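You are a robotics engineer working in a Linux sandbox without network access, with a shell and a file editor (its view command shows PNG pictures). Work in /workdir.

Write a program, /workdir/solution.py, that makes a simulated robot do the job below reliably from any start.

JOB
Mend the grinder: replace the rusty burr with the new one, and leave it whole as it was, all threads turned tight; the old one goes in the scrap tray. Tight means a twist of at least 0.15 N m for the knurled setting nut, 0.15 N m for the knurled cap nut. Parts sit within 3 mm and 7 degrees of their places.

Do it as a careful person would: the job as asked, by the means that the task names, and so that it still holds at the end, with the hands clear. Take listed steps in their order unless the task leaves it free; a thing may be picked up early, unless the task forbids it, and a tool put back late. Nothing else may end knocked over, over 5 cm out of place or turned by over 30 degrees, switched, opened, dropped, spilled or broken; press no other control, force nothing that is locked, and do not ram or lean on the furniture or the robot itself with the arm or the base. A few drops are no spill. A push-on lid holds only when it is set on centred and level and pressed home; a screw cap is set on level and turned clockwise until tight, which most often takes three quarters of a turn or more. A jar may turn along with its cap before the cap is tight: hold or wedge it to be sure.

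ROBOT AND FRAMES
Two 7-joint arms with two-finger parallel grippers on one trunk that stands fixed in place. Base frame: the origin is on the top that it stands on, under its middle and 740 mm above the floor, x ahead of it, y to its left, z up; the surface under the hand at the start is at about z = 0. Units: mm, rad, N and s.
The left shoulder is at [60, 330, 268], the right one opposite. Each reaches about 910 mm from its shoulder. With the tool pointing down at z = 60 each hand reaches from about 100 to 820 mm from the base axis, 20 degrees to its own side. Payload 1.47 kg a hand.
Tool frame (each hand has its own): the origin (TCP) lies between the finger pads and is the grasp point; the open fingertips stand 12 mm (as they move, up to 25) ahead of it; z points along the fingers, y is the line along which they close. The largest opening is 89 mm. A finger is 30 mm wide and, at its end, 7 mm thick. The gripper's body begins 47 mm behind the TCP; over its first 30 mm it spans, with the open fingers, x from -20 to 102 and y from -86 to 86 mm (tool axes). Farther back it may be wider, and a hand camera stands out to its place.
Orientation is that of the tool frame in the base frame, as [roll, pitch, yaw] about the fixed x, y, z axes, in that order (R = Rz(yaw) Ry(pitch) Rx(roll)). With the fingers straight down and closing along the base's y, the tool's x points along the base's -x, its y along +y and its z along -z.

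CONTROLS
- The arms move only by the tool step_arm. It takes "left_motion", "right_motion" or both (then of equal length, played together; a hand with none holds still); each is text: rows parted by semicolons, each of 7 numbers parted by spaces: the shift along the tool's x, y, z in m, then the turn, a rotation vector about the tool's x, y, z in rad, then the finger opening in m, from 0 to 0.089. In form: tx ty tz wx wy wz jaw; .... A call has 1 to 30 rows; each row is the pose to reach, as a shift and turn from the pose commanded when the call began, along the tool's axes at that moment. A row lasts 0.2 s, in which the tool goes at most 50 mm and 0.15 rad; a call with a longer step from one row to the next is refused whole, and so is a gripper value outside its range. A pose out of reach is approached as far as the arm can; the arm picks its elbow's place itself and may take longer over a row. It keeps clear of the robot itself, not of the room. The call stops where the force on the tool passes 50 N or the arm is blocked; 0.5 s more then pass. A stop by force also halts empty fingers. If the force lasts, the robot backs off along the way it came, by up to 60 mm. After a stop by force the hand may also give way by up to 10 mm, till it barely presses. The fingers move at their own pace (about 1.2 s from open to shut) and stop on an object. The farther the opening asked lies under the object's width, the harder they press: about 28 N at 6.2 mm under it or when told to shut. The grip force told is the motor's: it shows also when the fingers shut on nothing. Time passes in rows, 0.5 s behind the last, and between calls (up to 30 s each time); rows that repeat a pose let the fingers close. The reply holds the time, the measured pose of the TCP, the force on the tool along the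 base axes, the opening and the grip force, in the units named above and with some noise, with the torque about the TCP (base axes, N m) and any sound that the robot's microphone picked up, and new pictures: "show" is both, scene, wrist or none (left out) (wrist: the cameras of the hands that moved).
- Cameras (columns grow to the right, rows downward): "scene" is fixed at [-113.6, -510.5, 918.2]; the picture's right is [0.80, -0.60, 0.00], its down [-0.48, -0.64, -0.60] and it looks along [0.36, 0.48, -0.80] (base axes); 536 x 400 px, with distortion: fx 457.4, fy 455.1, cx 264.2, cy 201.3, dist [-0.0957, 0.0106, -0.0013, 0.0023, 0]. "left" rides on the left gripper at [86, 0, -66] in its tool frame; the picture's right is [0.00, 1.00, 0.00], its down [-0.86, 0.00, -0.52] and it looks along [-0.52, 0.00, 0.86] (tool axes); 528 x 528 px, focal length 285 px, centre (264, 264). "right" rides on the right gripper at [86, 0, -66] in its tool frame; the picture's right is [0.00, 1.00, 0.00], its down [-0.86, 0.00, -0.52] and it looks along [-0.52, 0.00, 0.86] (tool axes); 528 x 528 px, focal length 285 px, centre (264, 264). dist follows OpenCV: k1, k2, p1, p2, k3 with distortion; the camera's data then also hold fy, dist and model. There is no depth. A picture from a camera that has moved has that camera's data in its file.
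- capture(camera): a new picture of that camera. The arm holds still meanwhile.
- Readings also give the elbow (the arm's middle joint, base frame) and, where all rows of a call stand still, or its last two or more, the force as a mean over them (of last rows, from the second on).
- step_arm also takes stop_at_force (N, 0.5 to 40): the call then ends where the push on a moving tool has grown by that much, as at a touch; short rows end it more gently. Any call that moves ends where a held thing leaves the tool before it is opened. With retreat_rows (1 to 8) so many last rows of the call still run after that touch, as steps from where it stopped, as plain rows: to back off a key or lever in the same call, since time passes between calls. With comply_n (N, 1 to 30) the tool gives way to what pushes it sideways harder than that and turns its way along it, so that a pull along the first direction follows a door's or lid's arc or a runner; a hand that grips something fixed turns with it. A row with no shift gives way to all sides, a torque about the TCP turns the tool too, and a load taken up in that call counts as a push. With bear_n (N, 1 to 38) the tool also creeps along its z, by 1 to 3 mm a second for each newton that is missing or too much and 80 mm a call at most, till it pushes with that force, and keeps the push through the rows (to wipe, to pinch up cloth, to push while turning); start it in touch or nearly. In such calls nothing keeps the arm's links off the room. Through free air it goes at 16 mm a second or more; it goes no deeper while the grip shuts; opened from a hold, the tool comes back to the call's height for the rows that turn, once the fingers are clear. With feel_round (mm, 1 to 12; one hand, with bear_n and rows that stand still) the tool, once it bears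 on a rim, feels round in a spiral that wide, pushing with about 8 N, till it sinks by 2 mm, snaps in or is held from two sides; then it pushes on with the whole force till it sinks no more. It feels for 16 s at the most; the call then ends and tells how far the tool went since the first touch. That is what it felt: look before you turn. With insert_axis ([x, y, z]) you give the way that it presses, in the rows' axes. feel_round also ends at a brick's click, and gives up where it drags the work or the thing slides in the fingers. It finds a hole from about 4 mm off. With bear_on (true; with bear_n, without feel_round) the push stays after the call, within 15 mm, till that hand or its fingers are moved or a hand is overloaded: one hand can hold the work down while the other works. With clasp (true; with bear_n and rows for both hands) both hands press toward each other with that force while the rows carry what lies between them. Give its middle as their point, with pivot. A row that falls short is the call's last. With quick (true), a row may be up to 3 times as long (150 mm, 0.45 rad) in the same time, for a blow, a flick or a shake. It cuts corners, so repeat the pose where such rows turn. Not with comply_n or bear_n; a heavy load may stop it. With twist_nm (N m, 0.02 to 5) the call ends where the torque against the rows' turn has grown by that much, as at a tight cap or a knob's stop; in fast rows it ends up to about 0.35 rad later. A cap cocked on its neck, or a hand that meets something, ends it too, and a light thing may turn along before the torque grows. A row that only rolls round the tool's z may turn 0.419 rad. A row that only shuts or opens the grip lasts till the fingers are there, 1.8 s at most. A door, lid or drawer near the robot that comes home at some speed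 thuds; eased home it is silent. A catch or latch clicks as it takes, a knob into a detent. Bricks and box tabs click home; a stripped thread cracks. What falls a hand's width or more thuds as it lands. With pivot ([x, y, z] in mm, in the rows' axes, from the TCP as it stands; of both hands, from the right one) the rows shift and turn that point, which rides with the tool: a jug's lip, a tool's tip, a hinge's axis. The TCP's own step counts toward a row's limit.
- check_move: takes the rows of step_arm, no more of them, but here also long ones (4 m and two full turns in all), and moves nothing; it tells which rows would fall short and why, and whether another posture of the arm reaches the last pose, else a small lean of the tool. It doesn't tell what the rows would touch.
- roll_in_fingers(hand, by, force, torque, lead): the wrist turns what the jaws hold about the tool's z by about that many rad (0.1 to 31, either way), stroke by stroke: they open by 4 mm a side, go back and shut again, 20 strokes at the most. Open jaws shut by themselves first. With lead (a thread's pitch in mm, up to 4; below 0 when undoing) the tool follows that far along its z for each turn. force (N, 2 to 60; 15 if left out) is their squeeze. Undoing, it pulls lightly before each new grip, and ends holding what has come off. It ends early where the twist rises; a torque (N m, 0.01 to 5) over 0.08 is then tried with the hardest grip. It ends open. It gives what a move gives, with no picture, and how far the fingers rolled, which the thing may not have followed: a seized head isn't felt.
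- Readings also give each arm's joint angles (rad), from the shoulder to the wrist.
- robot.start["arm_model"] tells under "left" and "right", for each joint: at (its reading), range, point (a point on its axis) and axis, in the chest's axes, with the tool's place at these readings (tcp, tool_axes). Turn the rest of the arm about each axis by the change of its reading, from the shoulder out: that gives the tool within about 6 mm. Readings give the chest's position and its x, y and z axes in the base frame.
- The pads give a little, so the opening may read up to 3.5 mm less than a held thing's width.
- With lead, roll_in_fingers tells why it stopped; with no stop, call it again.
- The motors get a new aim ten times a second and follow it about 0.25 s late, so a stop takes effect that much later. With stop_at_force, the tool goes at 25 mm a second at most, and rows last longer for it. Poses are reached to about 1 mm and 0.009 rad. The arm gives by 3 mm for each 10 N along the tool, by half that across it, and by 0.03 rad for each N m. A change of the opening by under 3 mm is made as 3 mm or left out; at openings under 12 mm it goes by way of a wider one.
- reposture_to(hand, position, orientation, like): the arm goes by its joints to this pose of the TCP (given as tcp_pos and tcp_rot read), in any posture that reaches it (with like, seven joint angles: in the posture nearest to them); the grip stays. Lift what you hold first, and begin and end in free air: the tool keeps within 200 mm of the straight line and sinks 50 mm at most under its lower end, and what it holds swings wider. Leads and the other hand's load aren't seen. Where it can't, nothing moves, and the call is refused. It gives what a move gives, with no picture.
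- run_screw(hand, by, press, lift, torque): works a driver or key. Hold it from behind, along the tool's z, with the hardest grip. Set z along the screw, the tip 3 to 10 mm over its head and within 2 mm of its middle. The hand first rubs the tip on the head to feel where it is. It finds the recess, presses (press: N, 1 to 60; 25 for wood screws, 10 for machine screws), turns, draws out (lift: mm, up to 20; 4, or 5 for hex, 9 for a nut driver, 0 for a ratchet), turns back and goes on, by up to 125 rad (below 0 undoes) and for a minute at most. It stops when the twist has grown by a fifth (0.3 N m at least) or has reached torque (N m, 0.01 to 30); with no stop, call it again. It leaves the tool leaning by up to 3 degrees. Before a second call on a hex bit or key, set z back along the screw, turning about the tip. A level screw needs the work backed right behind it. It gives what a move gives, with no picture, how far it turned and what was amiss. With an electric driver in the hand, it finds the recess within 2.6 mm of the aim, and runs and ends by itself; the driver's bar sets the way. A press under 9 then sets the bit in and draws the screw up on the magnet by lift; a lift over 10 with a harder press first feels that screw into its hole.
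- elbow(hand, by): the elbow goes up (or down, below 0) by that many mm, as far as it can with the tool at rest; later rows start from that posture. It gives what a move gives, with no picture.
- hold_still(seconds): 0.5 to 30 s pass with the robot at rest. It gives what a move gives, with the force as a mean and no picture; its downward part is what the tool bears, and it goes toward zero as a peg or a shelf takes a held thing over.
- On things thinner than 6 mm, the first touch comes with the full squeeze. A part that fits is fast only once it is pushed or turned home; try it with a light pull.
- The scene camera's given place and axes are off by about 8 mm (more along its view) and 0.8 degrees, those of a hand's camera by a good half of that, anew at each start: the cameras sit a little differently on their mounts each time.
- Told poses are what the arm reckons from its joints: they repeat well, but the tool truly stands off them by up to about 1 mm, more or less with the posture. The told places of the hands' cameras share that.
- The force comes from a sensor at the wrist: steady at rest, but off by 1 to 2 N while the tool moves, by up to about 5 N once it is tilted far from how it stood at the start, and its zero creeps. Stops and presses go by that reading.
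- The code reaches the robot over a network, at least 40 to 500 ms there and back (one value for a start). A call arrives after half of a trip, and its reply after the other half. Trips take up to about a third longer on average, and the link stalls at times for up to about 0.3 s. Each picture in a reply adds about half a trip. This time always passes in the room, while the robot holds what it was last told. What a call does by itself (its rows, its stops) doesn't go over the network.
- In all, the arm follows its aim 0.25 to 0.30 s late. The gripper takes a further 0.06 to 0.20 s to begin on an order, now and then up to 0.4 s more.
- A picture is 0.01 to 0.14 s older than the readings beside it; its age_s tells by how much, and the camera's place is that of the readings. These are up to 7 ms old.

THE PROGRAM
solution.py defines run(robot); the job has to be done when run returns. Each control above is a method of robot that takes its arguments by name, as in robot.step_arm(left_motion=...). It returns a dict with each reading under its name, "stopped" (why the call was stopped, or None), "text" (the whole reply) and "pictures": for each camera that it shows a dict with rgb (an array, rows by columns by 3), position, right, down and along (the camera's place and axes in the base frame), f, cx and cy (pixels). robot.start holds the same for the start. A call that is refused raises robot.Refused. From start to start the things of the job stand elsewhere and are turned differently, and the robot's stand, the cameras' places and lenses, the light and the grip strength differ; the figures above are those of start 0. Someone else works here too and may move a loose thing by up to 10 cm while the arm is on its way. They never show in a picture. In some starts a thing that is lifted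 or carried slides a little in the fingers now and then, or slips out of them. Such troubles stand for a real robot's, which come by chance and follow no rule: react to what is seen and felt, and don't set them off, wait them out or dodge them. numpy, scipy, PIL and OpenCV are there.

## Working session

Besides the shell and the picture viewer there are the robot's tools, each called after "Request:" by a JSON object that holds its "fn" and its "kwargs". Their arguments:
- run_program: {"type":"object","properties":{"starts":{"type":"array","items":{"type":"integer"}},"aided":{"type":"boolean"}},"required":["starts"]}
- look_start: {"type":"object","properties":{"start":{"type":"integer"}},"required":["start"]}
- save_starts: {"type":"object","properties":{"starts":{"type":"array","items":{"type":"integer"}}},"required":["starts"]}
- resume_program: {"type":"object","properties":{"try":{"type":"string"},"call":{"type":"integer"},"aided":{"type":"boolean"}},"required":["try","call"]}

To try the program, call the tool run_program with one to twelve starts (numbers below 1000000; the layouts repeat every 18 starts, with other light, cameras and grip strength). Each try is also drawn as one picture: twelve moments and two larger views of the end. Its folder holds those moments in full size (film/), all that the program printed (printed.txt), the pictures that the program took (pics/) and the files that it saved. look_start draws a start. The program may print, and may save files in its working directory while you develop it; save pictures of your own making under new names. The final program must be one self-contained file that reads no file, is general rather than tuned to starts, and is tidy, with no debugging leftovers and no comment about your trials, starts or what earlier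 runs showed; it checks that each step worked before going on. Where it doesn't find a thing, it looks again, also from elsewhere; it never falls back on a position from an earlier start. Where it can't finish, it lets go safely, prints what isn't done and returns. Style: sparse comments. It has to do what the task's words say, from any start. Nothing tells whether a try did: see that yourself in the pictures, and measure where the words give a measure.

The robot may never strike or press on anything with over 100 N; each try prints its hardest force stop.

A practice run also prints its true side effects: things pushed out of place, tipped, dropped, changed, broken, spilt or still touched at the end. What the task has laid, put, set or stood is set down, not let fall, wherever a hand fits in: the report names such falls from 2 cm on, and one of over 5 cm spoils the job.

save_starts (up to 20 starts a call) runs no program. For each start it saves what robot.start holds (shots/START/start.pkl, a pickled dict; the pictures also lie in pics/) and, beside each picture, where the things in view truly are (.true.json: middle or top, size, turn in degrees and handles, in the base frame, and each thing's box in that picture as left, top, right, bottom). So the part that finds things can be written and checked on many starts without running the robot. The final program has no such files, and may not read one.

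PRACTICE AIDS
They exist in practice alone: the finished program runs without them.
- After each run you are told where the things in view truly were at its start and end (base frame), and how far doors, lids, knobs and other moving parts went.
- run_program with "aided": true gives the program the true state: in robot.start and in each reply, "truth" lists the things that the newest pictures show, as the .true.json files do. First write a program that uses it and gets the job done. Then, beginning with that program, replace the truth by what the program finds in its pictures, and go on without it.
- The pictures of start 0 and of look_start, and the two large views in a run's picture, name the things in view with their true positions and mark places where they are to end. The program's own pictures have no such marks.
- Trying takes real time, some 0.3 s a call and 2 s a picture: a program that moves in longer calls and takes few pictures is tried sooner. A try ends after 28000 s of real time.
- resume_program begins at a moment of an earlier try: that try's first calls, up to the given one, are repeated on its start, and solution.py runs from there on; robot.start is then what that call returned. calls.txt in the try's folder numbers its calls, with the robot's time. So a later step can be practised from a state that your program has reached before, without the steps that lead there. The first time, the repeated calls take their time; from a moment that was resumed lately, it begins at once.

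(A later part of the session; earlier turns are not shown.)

View /workdir/v/a.png

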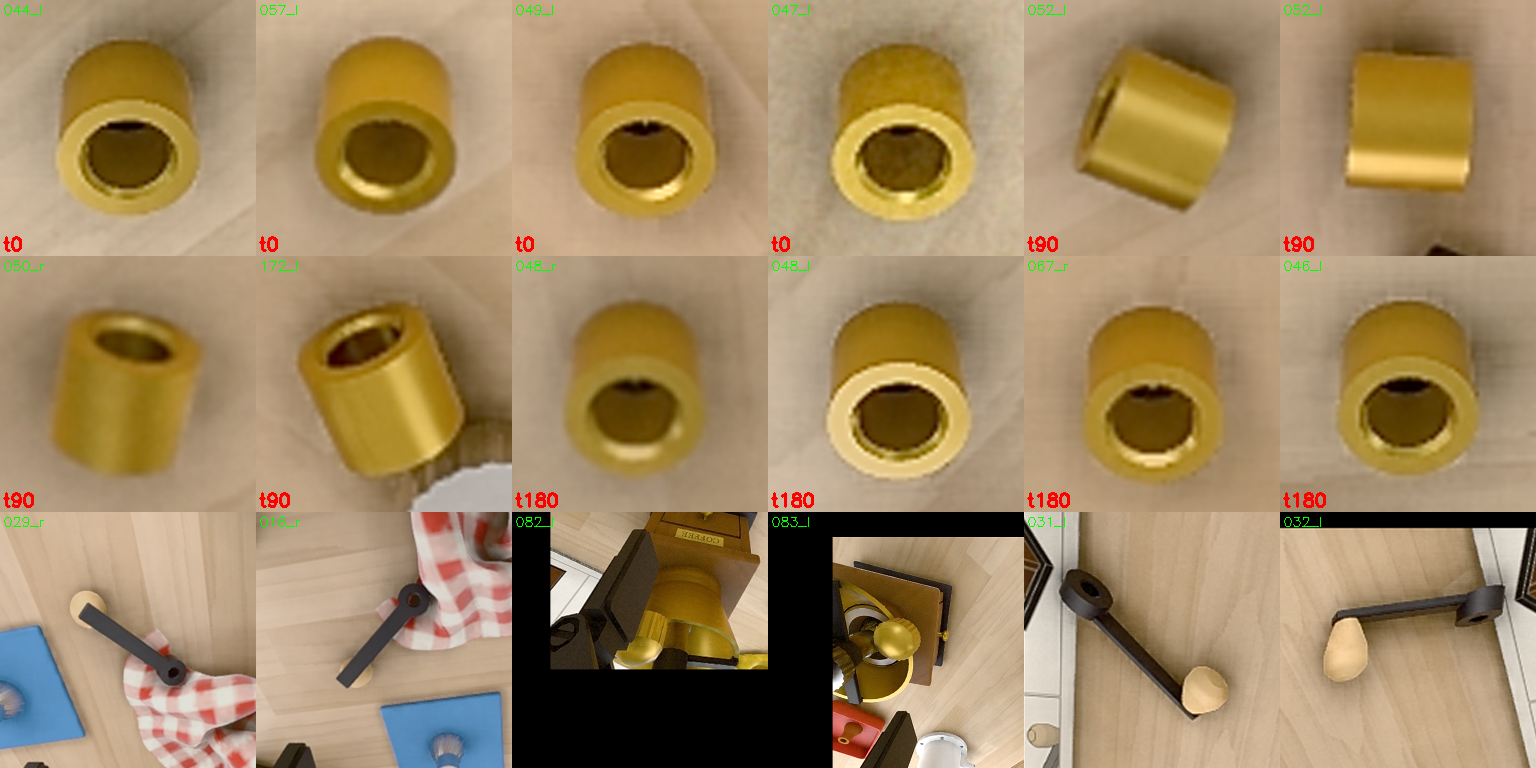

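```bash
cd /workdir; ls; wc -l src/*; cat dev/build.sh; cat src/a_geo.py src/b_parts.py
```

```text
__pycache__
dev
pics
runs
shots
solution.py
src
start0
v
  202 src/a_geo.py
   93 src/b_parts.py
  148 src/c_view.py
  145 src/d_find.py
  317 src/e_hand.py
  820 src/f_job.py
   73 src/z_debug.py
 1798 total
#!/bin/bash
cd /workdir
python3 - "$@" <<'P'
import glob,sys
fs=sorted(glob.glob('src/[a-y]_*.py'))+([] if 'final' in sys.argv else ['src/z_debug.py'])+[a for a in sys.argv[1:] if a.endswith('.py')]
open('solution.py','w').write('\n\n\n'.join(open(f).read().strip('\n') for f in fs)+'\n')
P
python3 -m py_compile solution.py && wc -l solution.py
import math
from collections import namedtuple
from contextlib import suppress
from dataclasses import dataclass, replace
from functools import cached_property
from itertools import product

import cv2
import numpy as np
from scipy.optimize import least_squares
from scipy.spatial.transform import Rotation

PI = math.pi
UP = np.array([0.0, 0.0, 1.0])


def wrap(angle, period=2 * PI):
    return (angle + period / 2) % period - period / 2


def turn(vector):
    return Rotation.from_rotvec(vector).as_matrix()


def rot_z(angle):
    return turn([0, 0, angle])


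def rot_y(angle):
    return turn([0, angle, 0])


def at(xy, z):
    return np.array([xy[0], xy[1], z], float)


def flat_distance(a, b):
    return math.hypot(a[0] - b[0], a[1] - b[1])


class Pose(namedtuple("Pose", "p R")):
    """A frame: its origin p (mm) and its axes R."""

    def __matmul__(self, other):
        return Pose(self.p + self.R @ other.p, self.R @ other.R)

    def inverse(self):
        return Pose(-self.R.T @ self.p, self.R.T)

    def place(self, points):
        return np.asarray(points, float) @ self.R.T + self.p

    def local(self, points):
        return (np.asarray(points, float) - self.p) @ self.R

    def nudged(self, by):
        return Pose(self.p + by[:3], turn(by[3:]) @ self.R)

    @property
    def yaw(self):
        return math.atan2(self.R[1, 0], self.R[0, 0])

    @property
    def tilt(self):
        return math.acos(np.clip(self.R[2, 2], -1, 1))


def upright(p, yaw=0.0):
    return Pose(np.array(p, float), rot_z(yaw))


def facing(heading, lean=0.0):
    """Tool axes with the fingers down and the camera toward the heading; a lean lowers the camera's side."""
    return rot_z(heading) @ rot_y(lean) @ np.diag([1.0, -1.0, -1.0])


ORIGIN = upright([0, 0, 0])


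# ---------------------------------------------------------------- shapes

class Lathe:
    """A solid of revolution: a closed (radius, height) outline, outside going up."""

    def __init__(self, outline):
        self.outline = np.array(outline, float)
        mask = np.zeros((int(self.outline[:, 1].max() * 4) + 8, int(self.outline[:, 0].max() * 4) + 8), np.uint8)
        cv2.fillPoly(mask, [np.round(self.outline * 4 + [0, 3]).astype(np.int32)], 1)
        self.mask = cv2.erode(mask, np.ones((5, 5), np.uint8)) > 0

    def contains(self, q):
        row = np.clip(q[..., 2] * 4 + 3.5, 0, self.mask.shape[0] - 1).astype(int)
        col = np.minimum(np.hypot(q[..., 0], q[..., 1]) * 4 + 0.5, self.mask.shape[1] - 1).astype(int)
        return self.mask[row, col]

    def cloud(self, spacing):
        for a, b in zip(self.outline, np.roll(self.outline, -1, 0)):
            for r, z in np.linspace(a, b, int(np.linalg.norm(b - a) / spacing) + 1, endpoint=False):
                t = np.linspace(0, 2 * PI, int(2 * PI * r / spacing) + 1, endpoint=False)
                yield np.c_[r * np.cos(t), r * np.sin(t), z + 0 * t]

    def edges(self, eye, spacing):
        reach, bearing = math.hypot(eye[0], eye[1]) + 1e-6, math.atan2(eye[1], eye[0])
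        sides = np.roll(self.outline, -1, 0) - self.outline
        normals = sides[:, ::-1] * [1, -1] / np.linalg.norm(sides, axis=1)[:, None]
        for i, (r, z) in enumerate(self.outline):
            if r > 0:
                a = np.linspace(0, 2 * PI, max(16, int(2 * PI * r / spacing)), endpoint=False)
                before, after = (n[0] * (reach * np.cos(a - bearing) - r) + n[1] * (eye[2] - z) > 0
                                 for n in (normals[i - 1], normals[i]))
                a = a[(before | after) if normals[i - 1] @ normals[i] < 0.6 else (before != after)]
                yield np.c_[r * np.cos(a), r * np.sin(a), z + 0 * a], np.c_[-np.sin(a), np.cos(a), 0 * a]
            if normals[i, 0] > 0.05:
                c = (r - normals[i, 1] * (eye[2] - z) / normals[i, 0]) / reach
                n = max(1, round(np.linalg.norm(sides[i]) / spacing))
                line = self.outline[i] + np.outer((np.arange(n) + 0.5) / n, sides[i])
                for a in (bearing + math.acos(c), bearing - math.acos(c)) if abs(c) < 1 else ():
                    spoke = np.array([[math.cos(a), math.sin(a), 0], UP])
                    yield line @ spoke, np.tile(sides[i] @ spoke / np.linalg.norm(sides[i]), (n, 1))


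class Block:
    def __init__(self, low, high):
        self.low, self.high = np.array(low, float), np.array(high, float)

    def contains(self, points):
        return np.all((points > self.low + 0.5) & (points < self.high - 0.5), axis=-1)

    def cloud(self, spacing):
        axes = [np.linspace(a, b, int((b - a) / spacing) + 2) for a, b in zip(self.low, self.high)]
        grid = np.stack(np.meshgrid(*axes), -1).reshape(-1, 3)
        yield grid[((grid == self.low) | (grid == self.high)).any(axis=1)]

    def corners(self):
        return np.array([[x, y, z] for x in (self.low[0], self.high[0])
                         for y in (self.low[1], self.high[1]) for z in (self.low[2], self.high[2])])

    def edges(self, eye, spacing):
        for k in range(3):
            n = int((self.high[k] - self.low[k]) / spacing / 1.5)
            line = np.outer((np.arange(n) + 0.5) / max(n, 1), np.eye(3)[k] * (self.high - self.low))
            for corner in self.corners():
                fronts = np.where(corner == self.low, eye < corner, eye > corner)
                if corner[k] == self.low[k] and np.delete(fronts, k).any():
                    yield corner + line, np.tile(np.eye(3)[k], (n, 1))


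class Placed:
    def __init__(self, solid, pose):
        self.solid, self.pose = solid, pose

    def contains(self, points):
        return self.solid.contains(self.pose.local(points))

    def cloud(self, spacing):
        return map(self.pose.place, self.solid.cloud(spacing))

    def edges(self, eye, spacing):
        for points, tangents in self.solid.edges(self.pose.local(eye), spacing):
            yield self.pose.place(points), tangents @ self.pose.R.T


def cloud(solids, spacing=4.0):
    """Points on the surfaces of the solids."""
    return np.vstack([points for solid in solids for points in solid.cloud(spacing)])


def visible_edges(solids, eye, spacing=2.0, hidden_by=()):
    """Points and tangents of the edges and outlines that an eye sees, in the solids' frame."""
    found = [e for solid in solids for e in solid.edges(eye, spacing)]
    points, tangents = (np.vstack(x) for x in zip(*found))
    rays = eye - points
    rays /= np.linalg.norm(rays, axis=1)[:, None]
    steps = np.r_[0, np.arange(1, 16, 1.0), np.arange(16, 130, 2.0)]
    probes = points[:, None] + rays[:, None] * steps[:, None]
    clear = ~np.any([s.contains(probes).any(axis=1) for s in (*solids, *hidden_by)], axis=0)
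    return points[clear], tangents[clear]


def square(half, z0, z1):
    return Block([-half, -half, z0], [half, half, z1])


def tube(inner, outer, z0, z1):
    return Lathe([(inner, z0), (outer, z0), (outer, z1), (inner, z1)])


def fingertip(opening):
    """How far the fingertips stand ahead of the TCP."""
    return math.sqrt(55 ** 2 - (opening / 2 - 8.9) ** 2) - 29.5


def finger_blocks(opening):
    """The fingers and their links in the tool frame, padded outward."""
    tip, gap = fingertip(opening), opening / 2
    blocks = []
    for inner, outer, half, z0, z1 in ((gap - 0.3, gap + 8.5, 16, tip - 20, tip + 1),
                                       (gap - 0.3, gap + 13, 16, tip - 45, tip - 12),
                                       (gap - 0.3, gap + 25, 19, tip - 62, tip - 36),
                                       (min(gap, 12), gap + 48, 19, -50, tip - 52)):
        blocks += [Block([-half, inner, z0], [half, outer, z1]), Block([-half, -outer, z0], [half, -inner, z1])]
    return blocks
# ---------------------------------------------------------------- the grinder and its parts

@dataclass(eq=False)
class Shape:
    core: list                  # solids round the z axis
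    extras: tuple = ()
    period: float = 0.0         # the turn after which it looks the same; 0 if it is round
    rests: tuple = ()           # the turns by which it can lie fallen over
    waists: tuple = ()          # the places, with their widths, where it can be taken then
    girth: float = 45.0         # and with which opening
    ends_alike: bool = False

    @property
    def solids(self):
        return [*self.core, *self.extras]


BOX = Shape([tube(21.7, 28.6, 80, 93.5),
             Lathe([(0, 80), (5.1, 80), (5.1, 155.7), (4.2, 156.5), (4.2, 179.6), (2.9, 181), (0, 181)])],
            (square(59.7, 0, 9), square(55.7, 72, 80)), PI / 2)
BOX_WALLS = [square(51, 0, 80)]
BOX_TOP, SHAFT_TOP, CLEAR_HEIGHT = 80.0, 181.0, 206.0
TRAY_FLOOR, MAT_TOP = 4.0, 6.0
TRAY = [Block([-65, -55, 0], [65, 55, TRAY_FLOOR])] + [Block(low, high) for s in (-63, 63) for low, high in (
    ([s - 2, -55, 0], [s + 2, 55, 26]), ([-65, s * 53 / 63 - 2, 0], [65, s * 53 / 63 + 2, 26]))]
MAT = [square(55, 0, MAT_TOP)]

SIDE, OVER = (0, PI / 2, 0), (0, PI, 0)
BURR = Shape([Lathe([(5.5, 0), (18.1, 0), (10.9, 20), (10.8, 34), (6.5, 34), (5.5, 32.5)])],
             rests=((0, 1.8, 0), OVER), waists=[((0, 0, 35.5), 21.5), ((0, 0, 0), 36)], girth=52)
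SLEEVE = Shape([tube(6.4, 9.5, 0, 16)], rests=(SIDE,), waists=[((0, 0, 8), 19)], girth=38, ends_alike=True)
HOPPER = Shape([Lathe([(30, 0), (34, 0), (34, 13.5), (50, 50), (46.6, 50), (30, 13.5)]), tube(6.4, 11.8, 50, 67)],
               (Block([-48.7, -5, 50], [48.7, 5, 54.6]),), PI, ((0, 1.26, 0), (0, 2.75, 0), OVER),
               [((0, 0, 2), 68), ((0, 0, 65), 24)], 89)
SETTING_NUT = Shape([tube(5.8, 16, 0, 11)], rests=(SIDE,), waists=[((0, 0, 5.5), 32)], girth=50, ends_alike=True)
KNOB = Lathe([(0, 4), (5.5, 4), (12.3, 23.5), (10.7, 31.6), (6.6, 35), (0, 35)])
CRANK = Shape([tube(4.8, 11, 0, 12)], (Block([10, -6, 0.5], [77, 6, 4.2]), Placed(KNOB, upright([72, 0, 0]))),
              2 * PI, ((1.28, 0, 0), (-1.28, 0, 0)), [((72, 0, 25), 24)])
CAP_NUT = Shape([Lathe([(4.8, 0), (13.1, 0), (13.1, 13), (11.5, 16), (8, 18.7), (3.5, 19.7), (0, 20), (0, 13), (4.8, 13)])],
                rests=(SIDE, OVER), waists=[((0, 0, 7), 26)])


STEEL, BRASS, RUST, BLACK = (-0.1, -0.15, -0.2), (0.15, 1.15, -0.55), (0.73, 1.2, -1.25), (0.0, 0.0, -1.15)


@dataclass(eq=False)
class Part:
    name: str
    shape: Shape
    tint: tuple
    seat: float             # height of its foot in the whole grinder
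    radius: float
    width: float            # between the fingers
    tip: float              # height of the fingertips over its foot
    lean: float = 0.0       # of the tool, so that the shaft passes the palm
    pitch: float = 0.0
    drag: float = 0.0       # the turn by which the nut above takes it along
    yaw: float = 0.0        # as it stands on the grinder
    home_yaw: float = None  # as it stood there at first
    pose: Pose = None       # where it was last seen loose
    lost: bool = False

    def __post_init__(self):
        self.solids = self.shape.solids
        self.points = cloud(self.solids)
        self.middle = cloud(self.shape.core)[:, 2].max() / 2 * UP
        self.thread = 6 * self.pitch

    @property
    def seated(self):
        return upright(self.seat * UP, self.yaw)

    def unlike(self, tints):
        """How far tints lie from the part's own; up to 2 they are much the same."""
        return np.linalg.norm((tints - self.tint) / (0.17, 0.35, 0.5), axis=-1)


def grinder_parts():
    return [Part("rusty burr", BURR, RUST, 80, 18, 21.5, 22, lean=0.44),
            Part("spacer sleeve", SLEEVE, BRASS, 114, 9.5, 19, 2.5),
            Part("hopper", HOPPER, BRASS, 80, 50, 24, 52),
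            Part("setting nut", SETTING_NUT, STEEL, 147, 16, 32, 1.8, pitch=1.5),
            Part("crank", CRANK, BLACK, 158, 11, 22, 2.0, drag=0.13),
            Part("cap nut", CAP_NUT, BRASS, 170, 13, 26, 2.0, pitch=1.25)]


def stack(parts):
    """The round solids of the grinder with these parts on it."""
    return BOX.core + [Placed(solid, part.seated) for part in parts for solid in part.shape.core]


def assembly(parts):
    return BOX.solids + [Placed(solid, part.seated) for part in parts for solid in part.solids]
```

```bash
cd /workdir; cat src/c_view.py; cat src/d_find.py
```

```text
# ---------------------------------------------------------------- pictures

class View:
    """A hand camera's picture, with the poses of the camera and the tool."""

    def __init__(self, picture, tool, mount, opening):
        self.rgb = np.asarray(picture["rgb"], np.float32)
        self.f, self.centre = picture["f"], np.array([picture["cx"], picture["cy"]]) - 0.5
        self.tool, self.opening = tool, opening
        tone = np.sqrt(self.rgb / max(np.percentile(self.rgb[:300].mean(axis=2), 70), 20.0) + 0.01)
        self.tone = cv2.GaussianBlur(tone, (0, 0), 0.8)
        self.fields = {}
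        self.frame = np.zeros(self.rgb.shape[:2], np.uint8)
        self.frame[3:470, 3:-3] = 1
        self.set_mount(mount)

    def set_mount(self, mount):
        self.camera = self.tool @ mount
        self.open = self.frame.copy()
        for block in finger_blocks(self.opening):
            hull = cv2.convexHull(np.round(self.project(self.tool.place(block.corners()))).astype(np.int32))
            cv2.fillConvexPoly(self.open, hull, 0)

    def project(self, points, camera=None):
        q = (camera or self.camera).local(points)
        return q[..., :2] / np.maximum(q[..., 2:], 1.0) * self.f + self.centre

    def on_level(self, pixels, z):
        pixels = np.asarray(pixels, float)
        rays = np.concatenate([(pixels - self.centre) / self.f, np.ones_like(pixels[..., :1])], -1) @ self.camera.R.T
        return self.camera.p + rays * (z - self.camera.p[2]) / np.minimum(rays[..., 2:], -1e-3)

    def sample(self, image, pixels):
        h, w = image.shape[:2]
        return image[np.clip(pixels[..., 1] + 0.5, 0, h - 1).astype(int), np.clip(pixels[..., 0] + 0.5, 0, w - 1).astype(int)]

    def shows(self, points):
        return self.sample(self.open, self.project(points)) > 0

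    def cover(self, points, place):
        """Leave out the pixels in which these points stand before a place."""
        reach = np.linalg.norm(points - self.camera.p, axis=1)
        near = reach < np.linalg.norm(place - self.camera.p) - 10
        for pixel, far in zip(self.project(points[near]).round().astype(int), reach[near]):
            cv2.circle(self.open, pixel, int(3 * self.f / far) + 1, 0, -1)

    @cached_property
    def hues(self):
        """Warmth, yellowness and brightness of each pixel."""
        r, g, b = np.log(cv2.blur(self.rgb, (3, 3)) + 4).transpose(2, 0, 1)
        return np.stack([r - g, g - b, g], axis=-1)

    @cached_property
    def tints(self):
        """The hues, taken against that of the table's wood."""
        woody = (abs(self.hues[..., :2] - (0.22, 0.3)) < (0.14, 0.2)).all(axis=-1) & (self.open > 0)
        return self.hues - np.median(self.hues[woody], axis=0)

    def coloured(self, colour):
        """A mask of the red, blue or wood coloured pixels."""
        warm, yellow, bright = (self.tints if colour == "wood" else self.hues).transpose(2, 0, 1)
        if colour == "red":
            return ((warm > 0.75) & ((yellow < 0.5 * warm) | (warm > 1.4))).astype(np.uint8)
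        if colour == "blue":
            return (warm + yellow < -0.5).astype(np.uint8)
        other = (abs(warm - 0.03) > 0.11) | (abs(yellow - 0.06) > 0.2) | (bright < -0.9) | (warm + yellow < -0.17)
        return 1 - cv2.morphologyEx(other.astype(np.uint8), cv2.MORPH_CLOSE, np.ones((5, 5), np.uint8))

    def field(self, blur):
        """Edge direction at each pixel as a doubled angle; near unit length on a clear edge."""
        if blur not in self.fields:
            smooth = cv2.GaussianBlur(self.tone, (0, 0), blur)
            gx, gy = (cv2.Sobel(smooth, cv2.CV_32F, *d) / 8 for d in ((1, 0), (0, 1)))
            xx, yy, xy = (gx * gx).sum(2), (gy * gy).sum(2), (gx * gy).sum(2)
            floor = (0.035 / math.hypot(blur, 1.2)) ** 2
            self.fields[blur] = ((xx - yy + 2j * xy) / (xx + yy + floor)).astype(np.complex64)
        return self.fields[blur]

    def edges(self, solids, pose, spacing=2.0, hidden_by=()):
        """The visible edge points in the solids' frame, their pixels and their normals in the picture."""
        points, tangents = visible_edges(solids, pose.local(self.camera.p), spacing, hidden_by)
        pixels = self.project(pose.place(points))
        along = self.project(pose.place(points + 0.2 * tangents)) - pixels
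        normals = along[:, ::-1] * [1, -1] / (np.linalg.norm(along, axis=1)[:, None] + 1e-9)
        return points, pixels, normals

    def agreement(self, pixels, normals, blur=0.5):
        """How well the picture's edges run as the given ones do, from about 0 to 1."""
        wanted = (normals[:, 0] - 1j * normals[:, 1]) ** 2
        seen = self.sample(self.open, pixels)
        total = ((self.sample(self.field(blur), pixels) * wanted).real * seen).sum(-1)
        return total / np.maximum(seen.sum(-1), 0.6 * len(normals) + 1e-9)

    def score(self, solids, pose, hidden_by=()):
        return float(self.agreement(*self.edges(solids, pose, 1.5, hidden_by)[1:]))

    def scan(self, solids, pose, shifts, blur=0.5, spacing=2.5, hidden_by=()):
        """The score of the solids at each of many shifts from a pose."""
        points, _, normals = self.edges(solids, pose, spacing, hidden_by)
        placed = pose.place(points)
        return np.concatenate([self.agreement(self.project(placed + part[:, None]), normals, blur)
                               for part in np.array_split(shifts, 1 + len(shifts) // 1500)])

    def match(self, solids, pose, reach, hidden_by=()):
        """For each edge point, the nearest strong edge across it in the picture."""
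        points, pixels, normals = self.edges(solids, pose, 1.5, hidden_by)
        steps = np.arange(-reach - 1.5, reach + 1.6, 0.5)
        line = (pixels[:, None] + normals[:, None] * steps[:, None]).astype(np.float32)
        if not len(line):
            return points, pixels, normals, np.zeros(0)
        tones = cv2.remap(self.tone, line[..., 0], line[..., 1], cv2.INTER_CUBIC) ** 2
        slope = np.linalg.norm(tones[:, 2:] - tones[:, :-2], axis=2)
        a, b, c = slope[:, :-2], slope[:, 1:-1], slope[:, 2:]
        steps = steps[2:-2]
        merit = np.where((b >= a) & (b > c), np.sqrt(b) * np.exp(-0.5 * (steps / reach) ** 2), 0)
        rows, best = np.arange(len(b)), merit.argmax(axis=1)
        a, b, c = a[rows, best], b[rows, best], c[rows, best]
        offset = steps[best] + 0.25 * (a - c) / np.minimum(a - 2 * b + c, -1e-9)
        good = (merit[rows, best] > 0) & self.sample(self.open, line).all(axis=1)
        pixels = pixels + normals * np.clip(offset, -reach, reach)[:, None]
        return points[good], pixels[good], normals[good], (b / np.hypot(b, 0.04))[good] ** 2


def misfit(view, matches, pose, camera=None, tolerance=0.6):
    points, pixels, normals, weights = matches
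    r = ((view.project(pose.place(points), camera) - pixels) * normals).sum(axis=1)
    return weights * np.sign(r) * np.sqrt(np.log1p((r / tolerance) ** 2)) * tolerance / 0.6


def refine(views, solids, pose, freedom, frame=ORIGIN, hidden_by=()):
    """Fit a pose to the pictures; freedom tells how far it may shift and turn along the frame's axes."""
    start, freedom, x = frame.inverse() @ pose, np.array(freedom, float), np.zeros(6)
    for reach in (3.0, 2.0, 1.5):
        matches = [v.match(solids, pose, reach, hidden_by) for v in views]

        def residuals(x):
            trial = frame @ start.nudged(x * freedom)
            return np.concatenate([x] + [misfit(v, m, trial) for v, m in zip(views, matches)])

        x = least_squares(residuals, x, method="lm", max_nfev=80).x
        pose = frame @ start.nudged(x * freedom)
    return pose


def disc_of_shifts(radius, step):
    g = np.arange(-int(radius / step), int(radius / step) + 1) * float(step)
    shifts = np.array([[x, y, 0] for x in g for y in g])
    return shifts[np.linalg.norm(shifts, axis=1) <= radius]
def search(view, shape, around, radius, hidden_by=(), keep=4):
    """The best fit of an upright shape near a point, as (score, pose)."""
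    scale = np.linalg.norm(around - view.camera.p) / view.f
    tile = min(radius, 60 * scale)
    shifts, peaks = disc_of_shifts(tile, 1.5 * scale), []
    for offset in disc_of_shifts(radius + 0.7 * tile, 1.4 * tile) if radius > tile else [np.zeros(3)]:
        if view.sample(view.frame, view.project(around + offset + 20 * UP)):
            scores = view.scan(shape.core, upright(around + offset), shifts, 1.0, hidden_by=hidden_by)
            peaks.append((scores.max(), around + offset + shifts[scores.argmax()]))
    peaks.sort(key=lambda peak: -peak[0])
    fits = [fit_upright(view, shape, p, hidden_by) for value, p in peaks[:keep] if value > 0.6 * peaks[0][0]]
    return max(fits, key=lambda fit: fit[0], default=(0.0, upright(around)))


def fit_upright(view, shape, p, hidden_by=()):
    solids, pose = shape.solids, upright(p)
    if shape.period:
        shifts = disc_of_shifts(3, 1)
        pose = max((upright(p, yaw) for yaw in np.arange(0, shape.period, 0.05)),
                   key=lambda trial: view.scan(shape.extras, trial, shifts, 1.0, 3.0, hidden_by).max())
        pose = upright(p + shifts[view.scan(solids, pose, shifts, 1.0, hidden_by=hidden_by).argmax()], pose.yaw)
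    pose = refine([view], solids, pose, [3, 3, 0.3, 0, 0, 0.05 * bool(shape.period)], hidden_by=hidden_by)
    return view.score(solids, pose, hidden_by), pose


def calibrate(views, solids, pose, mount):
    """Fit the camera's mount and the grinder's pose together, from views round the grinder."""
    shifts = np.vstack([disc_of_shifts(12, 1) + z * UP for z in (-6, -3, 0, 3, 6)])
    poses = []
    for view in views:
        rough = Pose(pose.p + shifts[view.scan(solids, pose, shifts, hidden_by=BOX_WALLS).argmax()], pose.R)
        poses.append(refine([view], solids, rough, [5, 5, 5, 0.01, 0.01, 0.03], hidden_by=BOX_WALLS))
    x, freedom = np.zeros(12), np.array([5, 5, 5, 0.012, 0.012, 0.012, 10, 10, 0.3, 0, 0, 0.1])

    def unpack(x):
        return mount.nudged((x * freedom)[:6]), pose.nudged((x * freedom)[6:])

    def residuals(x, matches, tolerance):
        on_tool, grinder = unpack(x)
        return np.concatenate([x] + [misfit(v, m, grinder, v.tool @ on_tool, tolerance) for v, m in zip(views, matches)])

    for reach, tolerance in ((2.0, 20.0), (2.0, 0.6), (1.5, 0.6)):
        matches = [v.match(solids, p, reach, BOX_WALLS) for v, p in zip(views, poses)]
        x = least_squares(residuals, x, method="lm", args=(matches, tolerance)).x
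        poses = [unpack(x)[1]] * len(views)
        for view in views:
            view.set_mount(unpack(x)[0])
    return unpack(x)


def find_patch(view, colour, z, size):
    """The pose of a plain coloured rectangle of about this size, if the view shows it whole."""
    mask = cv2.morphologyEx(view.coloured(colour) & view.open, cv2.MORPH_OPEN, np.ones((7, 7), np.uint8))
    for outline in cv2.findContours(mask, cv2.RETR_EXTERNAL, cv2.CHAIN_APPROX_NONE)[0]:
        points = view.on_level(outline[:, 0], z)[:, :2].astype(np.float32)
        middle, sides, angle = cv2.minAreaRect(points)
        if np.allclose(sorted(sides), size, atol=20) and cv2.contourArea(points) > 0.7 * sides[0] * sides[1]:
            return upright(at(middle, 0), math.radians(angle + 90 * (sides[1] > sides[0])))
    return None


def outline_of(part):
    """The solids by which a part is known however it is turned about its own axis."""
    return part.solids if part.shape is CRANK else part.shape.core


def middle_of(part, pose):
    """The point on the ground under the middle of a part's round body."""
    return at(pose.place(part.middle), pose.place(part.points)[:, 2].min())


def rest_poses(part):
    """The ways in which a part can rest on the origin, in one list for each side that may be down."""
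    for rest in ((0, 0, 0), *part.shape.rests):
        pose = Pose(np.zeros(3), turn(rest))
        pose = Pose(-middle_of(part, pose), pose.R)
        is_round = abs(pose.R[2, 2]) > 0.999 and part.shape is not CRANK
        yield [upright(np.zeros(3), yaw) @ pose for yaw in np.arange(0, 2 * PI, 7 if is_round else 3.6 / np.ptp(part.points))]


def guesses(views, part, places, rise=0.5, tile=100):
    """The best fits, as (score, pose), of a part that rests in any way on any of these places."""
    solids, found = outline_of(part), []
    tiles = np.unique(views[0].project(places) // tile, axis=0, return_inverse=True)[1].ravel()
    for group in (places[tiles == k] for k in np.unique(tiles)):
        middle = group.mean(axis=0)
        blur = max(1.0, round(1.2 * views[0].f / np.linalg.norm(middle - views[0].camera.p) * 2) / 2)
        for poses in rest_poses(part):
            scores = np.array([sum(view.scan(solids, upright(middle) @ pose, group - middle, blur, 3.0) for view in views)
                               for pose in poses])
            k, i = np.unravel_index(scores.argmax(), scores.shape)
            found.append((scores[k, i], upright(group[i]) @ poses[k]))
    found.sort(key=lambda fit: -fit[0])
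    return sorted((settle(views, part, pose, rise) for _, pose in found[:6]), key=lambda fit: -fit[0])


def settle(views, part, pose, rise):
    """Refine the pose of a part that rests anyhow; gives (score, pose)."""
    solids, middle = outline_of(part), part.points.mean(axis=0)
    centred = [Placed(solid, upright(-middle)) for solid in solids]
    pose = pose @ upright(middle)
    for _ in range(2):
        pose = refine(views, centred, pose, [3, 3, rise, 0.03 * rise, 0.03 * rise, 0.15])
    return np.mean([view.score(centred, pose) for view in views]), pose @ upright(-middle)


class Table:
    """A map of the table top that tells where bare wood has been seen."""

    CELL = 5.0
    CORNER = np.array([-100.0, -800.0])

    def __init__(self):
        x, y = np.meshgrid(np.arange(180), np.arange(320), indexing="ij")
        self.points = np.stack([x, y, 0 * x], -1) * self.CELL + at(self.CORNER, 0)
        self.bare = np.zeros(x.shape, bool)

    def cells(self, points):
        index = np.clip(np.round((points[..., :2] - self.CORNER) / self.CELL), 0, np.array(self.bare.shape) - 1).astype(int)
        return index[..., 0], index[..., 1]

    def add(self, view):
        self.bare |= view.sample(view.coloured("wood") & view.open, view.project(self.points)) > 0

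    def disc(self, middle, radius):
        return np.linalg.norm(self.points[..., :2] - middle[:2], axis=-1) < radius

    def crowding(self, ground, known):
        """A measure of how much points run into, or come near, the known things and whatever is not ground."""
        depth = cv2.distanceTransform((~ground).astype(np.uint8), cv2.DIST_L2, 5) * self.CELL
        foreign = np.where(depth > self.CELL, 20 + 3 * depth, 0).clip(0, 270).astype(np.float32)
        wall = np.flatnonzero(ground.sum(axis=1) > 8).max()
        foreign[wall:] = 1000
        heights = foreign.copy()
        for points in known:
            np.maximum.at(heights, self.cells(points), points[:, 2])
        near, wide = (cv2.dilate(heights, cv2.getStructuringElement(cv2.MORPH_ELLIPSE, (n, n))) for n in (3, 11))

        def measure(points):
            cells, z = self.cells(points), np.maximum(points[:, 2], MAT_TOP)
            if (foreign[cells] - z).max() > 50:
                return math.inf
            into, by, around = (np.clip(h - z, 0, 15) for h in (heights[cells], near[cells], wide[cells] * 1.15 - 1))
            return 20 * into.max() + 20 * math.sqrt(into.sum()) + 6 * math.sqrt(by.sum()) + 2 * math.sqrt(around.sum())
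        return measure
```

```bash
cd /workdir; cat -n src/e_hand.py
```

```text
     1	# ---------------------------------------------------------------- hands
     2	
     3	class Setback(Exception):
     4	    """A step did not work and may be tried again."""
     5	
     6	
     7	class OutOfReach(Setback):
     8	    pass
     9	
    10	
    11	class Missing(Setback):
    12	    pass
    13	
    14	
    15	WRIST = np.array([0, 0, -247.0])
    16	ELBOW_OUT = [1.2, -1.2, -1.0, 2.1, -1.0, 1.9, 0.0]
    17	ELBOW_UP = [1.1, 0.0, 0.0, 1.85, 0.0, 1.3, 0.0]
    18	BODY = [Block([-20, -60, -80], [20, 60, -47]), Block([-42, -54, -280], [42, 54, -80]),
    19	        Block([20, -18, -110], [102, 18, -47]), Block([-64, -22, -130], [-42, 22, -80])]
    20	BODY_POINTS = cloud(BODY, 12)
    21	
    22	
    23	def camera_pose(picture):
    24	    axes = np.c_[picture["right"], picture["down"], picture["along"]]
    25	    return Pose(np.array(picture["position"], float), Rotation.from_matrix(axes).as_matrix())
    26	
    27	
    28	def turn_between(a, b):
    29	    return Rotation.from_matrix(a.T @ b).as_rotvec()
    30	
    31	
    32	def heading_of(axes):
    33	    return math.atan2(axes[1, 0], axes[0, 0])
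    34	
    35	
    36	def lean_of(axes):
    37	    return -math.asin(axes[2, 0])
    38	
    39	
    40	def grip_pose(part, foot, axes):
    41	    """The tool's pose for a standing part; the lower corners of the fingertips stay off the ground."""
    42	    height = max(part.tip, 1.5 + 15 * abs(axes[2, 0]))
    43	    return Pose(foot + height * UP - fingertip(part.width) * axes[:, 2], axes)
    44	
    45	
    46	def side_grips(part):
    47	    """The tool's poses for taking a fallen part by its sides or its ends, but for those that it or the ground bars."""
    48	    pose, shape = part.pose, part.shape
    49	    points, axis = pose.place(cloud(outline_of(part), 3.0)), pose.R[:, 2]
    50	    ground = max(points[:, 2].min(), 0)
    51	    ways = list(product(shape.waists, np.arange(0, 2 * PI, PI / 6 if pose.tilt > 2.95 else PI)))
    52	    if abs(axis[2]) < 0.4:
    53	        ways += product([(part.middle, 2 * part.middle[2] + 2 * part.radius * abs(axis[2]))], (-PI / 2, PI / 2))
    54	    for ((waist, width), twist), lean in product(ways, np.arange(-1.0, 0.9, 0.1)):
    55	        R, waist = facing(math.atan2(axis[1], axis[0]) + twist, lean), pose.place(waist)
    56	        depth = min(7, (waist[2] - ground - 1.5 - 15 * abs(math.sin(lean))) / math.cos(lean))
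    57	        grip = Pose(waist + (depth - fingertip(width)) * R[:, 2], R)
    58	        stages = [(width + 3, 0)] + [(shape.girth, rise) for rise in (0, 15, 30)]
    59	        if depth > 2.5 and grip.place(BODY_POINTS)[:, 2].min() > ground + 10 and not any(
    60	                block.contains(grip.local(points - rise * UP)).any()
    61	                for opening, rise in stages for block in BODY + finger_blocks(opening)):
    62	            yield grip
    63	
    64	
    65	def tipping(part, grip):
    66	    """The least tilt at which a grip can set a fallen part down, with a fall counted as more; and the lean for it."""
    67	    hold, leans = grip.inverse() @ part.pose, np.arange(-1.0, 0.46, 0.05)
    68	    ups = -np.c_[np.sin(leans), 0 * leans, np.cos(leans)]
    69	    cosines = np.clip(ups @ hold.R[:, 2], -1, 1)
    70	    fall = (ups @ hold.place(part.points).T).min(axis=1) + 15 * abs(ups[:, 0]) - fingertip(part.width) * ups[:, 2]
    71	    tilts = np.arccos(abs(cosines) if part.shape.ends_alike else cosines) + 0.04 * np.maximum(fall - 8, 0)
    72	    return max(tilts.min(), 0.2), leans[tilts.argmin()]
    73	
    74	
    75	class Hand:
    76	    STROKE = 2.8            # the wrist rolls this far to either side
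    77	
    78	    def __init__(self, robot, name):
    79	        self.robot, self.name = robot, name
    80	        self.side = 1 if name == "left" else -1
    81	        self.shoulder = np.add(robot.start["arm_model"][name]["point"][0], robot.start["chest position"])
    82	        self.other_shoulder = self.shoulder * [1, -1, 1]
    83	        self.read(robot.start)
    84	        self.pose, self.jaw = self.measured, 89.0
    85	        self.told_mount = self.mount = self.measured.inverse() @ camera_pose(robot.start["pictures"][name])
    86	        self.calibrated = False
    87	        self.part = self.hold = self.gripped = None
    88	        self.tare, self.blocked = np.zeros(3), []
    89	
    90	    def read(self, reply):
    91	        def own(key):
    92	            return np.array(reply[f"{self.name}_{key}"], float)
    93	
    94	        self.measured = Pose(own("tcp_pos"), Rotation.from_euler("xyz", own("tcp_rot")).as_matrix())
    95	        self.force = own("mean force" if f"{self.name}_mean force" in reply else "ft_force")
    96	        self.torque, self.opening = own("torque"), float(own("opening"))
    97	        self.roll, self.wound = self.side * own("joint angles")[6], abs(own("joint angles")[2]) > 1.3
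    98	
    99	    def look(self):
   100	        return View(self.robot.capture(camera=self.name)["pictures"][self.name], self.measured, self.mount, self.opening)
   101	
   102	    def bearing(self, p):
   103	        return np.arctan2(p[..., 1] - self.shoulder[1], p[..., 0] - self.shoulder[0])
   104	
   105	    def span(self, wrist):
   106	        return np.linalg.norm(wrist - self.shoulder, axis=-1)
   107	
   108	    def strain(self, wrist):
   109	        """How far a place for the wrist lies outside the range in which this arm works well."""
   110	        span = self.span(wrist)
   111	        return max(0, 2 * (300 - span), 5 * (span - 640)) + 5 * max(0, 170 - flat_distance(wrist, self.other_shoulder))
   112	
   113	    def points(self, opening):
   114	        """Points on the hand and on what it holds, in the tool frame."""
   115	        held = [self.hold.place(self.part.points[::3])] if self.part else []
   116	        return np.vstack([BODY_POINTS, cloud(finger_blocks(opening), 9), *held])
   117	
   118	    def motion(self, rows):
   119	        text = ";".join(" ".join(f"{x:.5f}" for x in (*shift / 1000, *spin, jaw / 1000)) for shift, spin, jaw in rows)
   120	        return {f"{self.name}_motion": text}
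   121	
   122	    def rows(self, poses):
   123	        """Rows for a run of poses, whose turns may add up to more than half a circle."""
   124	        rows, last = [], np.zeros(3)
   125	        for pose in poses:
   126	            spin = turn_between(self.pose.R, pose.R)
   127	            last = min(spin, spin * (1 - 2 * PI / (np.linalg.norm(spin) + 1e-9)), key=lambda v: np.linalg.norm(v - last))
   128	            rows.append((self.pose.local(pose.p), last, self.jaw))
   129	        return rows
   130	
   131	    def send(self, rows, **options):
   132	        """Play rows of (shift, turn, jaw) and keep track of the commanded pose; tells if a touch ended them."""
   133	        try:
   134	            reply = self.robot.step_arm(**self.motion(rows), **options)
   135	        except self.robot.Refused as refusal:
   136	            raise Setback(f"a move was refused: {refusal}")
   137	        self.read(reply)
   138	        start, (shift, spin, self.jaw), stopped = self.pose, rows[-1], reply["stopped"] or ""
   139	        goal = start @ Pose(shift, turn(spin))
   140	        error, slant = self.measured.p - goal.p, turn_between(goal.R, self.measured.R)
   141	        short = np.linalg.norm(error) > 5 or np.linalg.norm(slant) > 0.08
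   142	        if "on the row's line" in stopped:
   143	            way = (goal.p - start.p) / max(np.linalg.norm(goal.p - start.p), 1e-6)
   144	            self.pose = Pose(goal.p + way * (error @ way), goal.R)
   145	        elif stopped or short:
   146	            self.pose = self.measured
   147	        elif np.linalg.norm(self.force) < 2.5 and abs(self.torque[2]) < 0.05:
   148	            self.pose = Pose(goal.p + 0.2 * error, goal.R @ turn(0.2 * slant))
   149	        else:
   150	            self.pose = goal
   151	        if self.part and ("left the tool" in stopped or self.opening < self.gripped - 7):
   152	            part, self.part = self.part, None
   153	            part.pose, part.lost = upright(at(self.held.p, 0)), True
   154	            raise Setback(f"the {part.name} has left the {self.name} hand")
   155	        if "as much as was asked" in stopped or "by the amount asked" in stopped:
   156	            return True
   157	        if stopped:
   158	            raise Setback(f"the {self.name} arm {stopped}")
   159	        if short:
   160	            raise OutOfReach(f"the {self.name} arm fell short")
   161	        return False
   162	
   163	    def follow(self, poses, rest=0, **options):
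   164	        poses = poses + poses[-1:] * rest
   165	        for first in range(0, len(poses), 20):
   166	            if self.send(self.rows(poses[first:first + 20]), **options):
   167	                return True
   168	        return False
   169	
   170	    def line(self, start, goal, swing=0.0, step=45.0):
   171	        """Poses along a straight line, on which the tool swings about the vertical by so much."""
   172	        rest = turn_between(start.R, rot_z(-swing) @ goal.R)
   173	        n = math.ceil(max(np.linalg.norm(goal.p - start.p) / step, (abs(swing) + np.linalg.norm(rest)) / 0.135, 1))
   174	        return [Pose(start.p + t * (goal.p - start.p), rot_z(t * swing) @ start.R @ turn(t * rest))
   175	                for t in np.arange(1, n + 1) / n]
   176	
   177	    def move(self, goal, step=45.0, rest=0, **options):
   178	        return self.follow(self.line(self.pose, goal, step=step), rest, **options)
   179	
   180	    def shift(self, by, **options):
   181	        return self.move(Pose(self.pose.p + by, self.pose.R), **options)
   182	
   183	    def set_jaw(self, opening):
   184	        self.send([(np.zeros(3), np.zeros(3), opening)] * 3)
   185	
   186	    def spin(self, angle, rise=0.0, rate=0.41, about=np.zeros(3), rest=0, **options):
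   187	        """Roll the downward tool anticlockwise about a point in its frame."""
   188	        calls = 1 + int(abs(angle) / rate / 26)
   189	        n = 1 + int(abs(angle) / rate / calls)
   190	        shares = np.minimum(np.arange(1, n + rest + 1) / n, 1) / calls
   191	        rows = [(about - rot_z(-t * angle) @ about - t * rise * UP, -t * angle * UP, self.jaw) for t in shares]
   192	        return any(self.send(rows, **options) for _ in range(calls))
   193	
   194	    def regrip(self, p, roll):
   195	        """Let go, roll the wrist back about this point and grip again."""
   196	        part, self.part = self.part, None
   197	        shift, angle, jaw = self.pose.local(p), roll - self.roll, part.width + 9
   198	        n = math.ceil(abs(angle) / 0.41)
   199	        rows = [(shift * UP, np.zeros(3), 0.0), (shift * UP, np.zeros(3), jaw), (shift, np.zeros(3), jaw)]
   200	        self.send(rows + [(shift, -angle * UP * k / n, jaw) for k in [*range(1, n + 1), n, n, n]])
   201	        self.tare = self.force
   202	        self.shut_on(part)
   203	
   204	    def shut_on(self, part, anyhow=False):
   205	        self.set_jaw(0.0)
   206	        if not (self.opening > 6 if anyhow else part.width - 4 < self.opening < part.width + 2):
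   207	            raise Setback(f"the fingers did not close on the {part.name}")
   208	        self.part, self.gripped = part, self.opening
   209	
   210	    def let_go(self, room=18.0):
   211	        part, self.part = self.part, None
   212	        part.pose = self.held
   213	        self.set_jaw(min(89.0, self.gripped + room))
   214	
   215	    def release(self):
   216	        self.let_go()
   217	        self.move(self.high(self.pose), step=20)
   218	
   219	    def lowest(self, pose):
   220	        return pose.place(self.points(18.0))[:, 2].min()
   221	
   222	    def high(self, pose):
   223	        return Pose(pose.p + max(0, CLEAR_HEIGHT - self.lowest(pose)) * UP, pose.R)
   224	
   225	    def swing_to(self, goal):
   226	        """The turn about the vertical that brings the tool to a pose without unwinding the wrist past its end."""
   227	        start, end = self.bearing(self.pose.p), self.bearing(goal.p)
   228	        return wrap(goal.yaw - end) + wrap(end - start) - self.roll - wrap(self.pose.yaw - start - self.roll)
   229	
   230	    def route(self, goal):
   231	        """Poses that lead over all that stands on the table, round the own shoulder and under the shelf."""
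   232	        path = self.line(self.high(self.pose), self.high(goal), self.swing_to(goal), step=10.0)
   233	        nearest = min(220, flat_distance(self.pose.p, self.shoulder), flat_distance(goal.p, self.shoulder))
   234	        corners = [self.high(self.pose)]
   235	        for pose in path[(len(path) - 1) % 4::4]:
   236	            out = at(pose.p - self.shoulder, 0)
   237	            p = pose.p + out * max(0, nearest / np.linalg.norm(out) - 1)
   238	            corners.append(Pose(at(p, min(p[2], 300 + 3 * max(0, 330 - p[0]))), pose.R))
   239	        return corners + [goal]
   240	
   241	    def can_reach(self, goal):
   242	        corners = self.route(goal)
   243	        corners = corners[:-2:1 + len(corners) // 20] + corners[-2:]
   244	        return "fall short" not in self.robot.check_move(**self.motion(self.rows(corners)))["text"]
   245	
   246	    def travel(self, goal):
   247	        if flat_distance(goal.p, self.pose.p) > 25 or abs(self.swing_to(goal)) > 0.4:
   248	            if abs(self.swing_to(goal)) > 1.2 and self.pose.R[2, 2] < -0.9995:
   249	                self.move(self.high(self.pose))
   250	                with suppress(OutOfReach):
   251	                    self.spin(self.swing_to(goal))
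   252	            corners = [self.pose] + self.route(goal)[:-1]
   253	            self.follow([pose for a, b in zip(corners, corners[1:]) for pose in self.line(a, b)], rest=1)
   254	        elif self.lowest(goal) > CLEAR_HEIGHT - 1:
   255	            self.move(goal, rest=1)
   256	        if self.lowest(goal) < CLEAR_HEIGHT - 1:
   257	            self.lower(goal, 8)
   258	
   259	    def lower(self, goal, force, slack=0.0):
   260	        """Go down to a pose by feel; tells if the hand has touched something within the slack."""
   261	        touched = self.move(goal, step=5, rest=1, stop_at_force=force)
   262	        if touched and self.measured.p[2] > goal.p[2] + slack:
   263	            self.blocked.append(goal)
   264	            raise Setback(f"the {self.name} hand met something on its way down")
   265	        return touched
   266	
   267	    def shy_away(self):
   268	        """Tilt the wrist away from a shoulder that is close by."""
   269	        for shoulder in (self.shoulder, self.other_shoulder):
   270	            away = at(self.pose.place(WRIST) - shoulder, 0)
   271	            if np.linalg.norm(away) < 250:
   272	                tilt = turn(0.15 * np.cross(UP, away) / np.linalg.norm(away))
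   273	                self.move(Pose(self.pose.p, tilt @ self.pose.R), stop_at_force=6)
   274	
   275	    def change_posture(self, control, **arguments):
   276	        with suppress(self.robot.Refused):
   277	            reply = control(hand=self.name, **arguments)
   278	            self.read(reply)
   279	            self.pose = self.measured
   280	            if reply["stopped"]:
   281	                raise Setback(f"the {self.name} arm {reply['stopped']}")
   282	
   283	    def take_posture(self, joints):
   284	        angles = Rotation.from_matrix(self.pose.R).as_euler("xyz")
   285	        self.change_posture(self.robot.reposture_to, position=self.pose.p.tolist(), orientation=angles.tolist(), like=joints)
   286	
   287	    def raise_elbow(self):
   288	        """A shoulder that has wound itself round is unwound where the upper arm stands straight, which moves little."""
   289	        self.change_posture(self.robot.elbow, by=300)
   290	        if self.wound:
   291	            bearing = -self.side * ELBOW_UP[0]
   292	            self.travel(Pose(upright(at(self.shoulder, 0), bearing).place([478, 0, 300]), facing(bearing)))
   293	            self.change_posture(self.robot.elbow, by=300)
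   294	            self.take_posture(ELBOW_UP)
   295	
   296	    def stand_by(self):
   297	        """Go to the side with the elbow out, which turns the shoulder's housing out of the other hand's way."""
   298	        self.raise_elbow()
   299	        self.travel(Pose(np.array([290.0, self.side * 480.0, 400.0]), facing(0.0)))
   300	        if not self.wound:
   301	            self.take_posture(ELBOW_OUT)
   302	
   303	    def pose_for(self, foot, heading):
   304	        """The tool's pose that stands the held part on a point, upright to within what the camera can tell."""
   305	        R = facing(heading, self.part.lean)
   306	        axis = R @ self.hold.R[:, 2]
   307	        normal = np.cross(axis, UP)
   308	        R = turn(normal / (np.linalg.norm(normal) + 1e-9) * max(0, math.acos(np.clip(axis[2], -1, 1)) - 0.03)) @ R
   309	        return Pose(foot - R @ self.hold.p, R)
   310	
   311	    def heading_for(self, yaw):
   312	        """The heading at which the held part has this yaw."""
   313	        return yaw - (self.pose_for(np.zeros(3), 0.0) @ self.hold).yaw
   314	
   315	    @property
   316	    def held(self):
   317	        return self.measured @ self.hold
```

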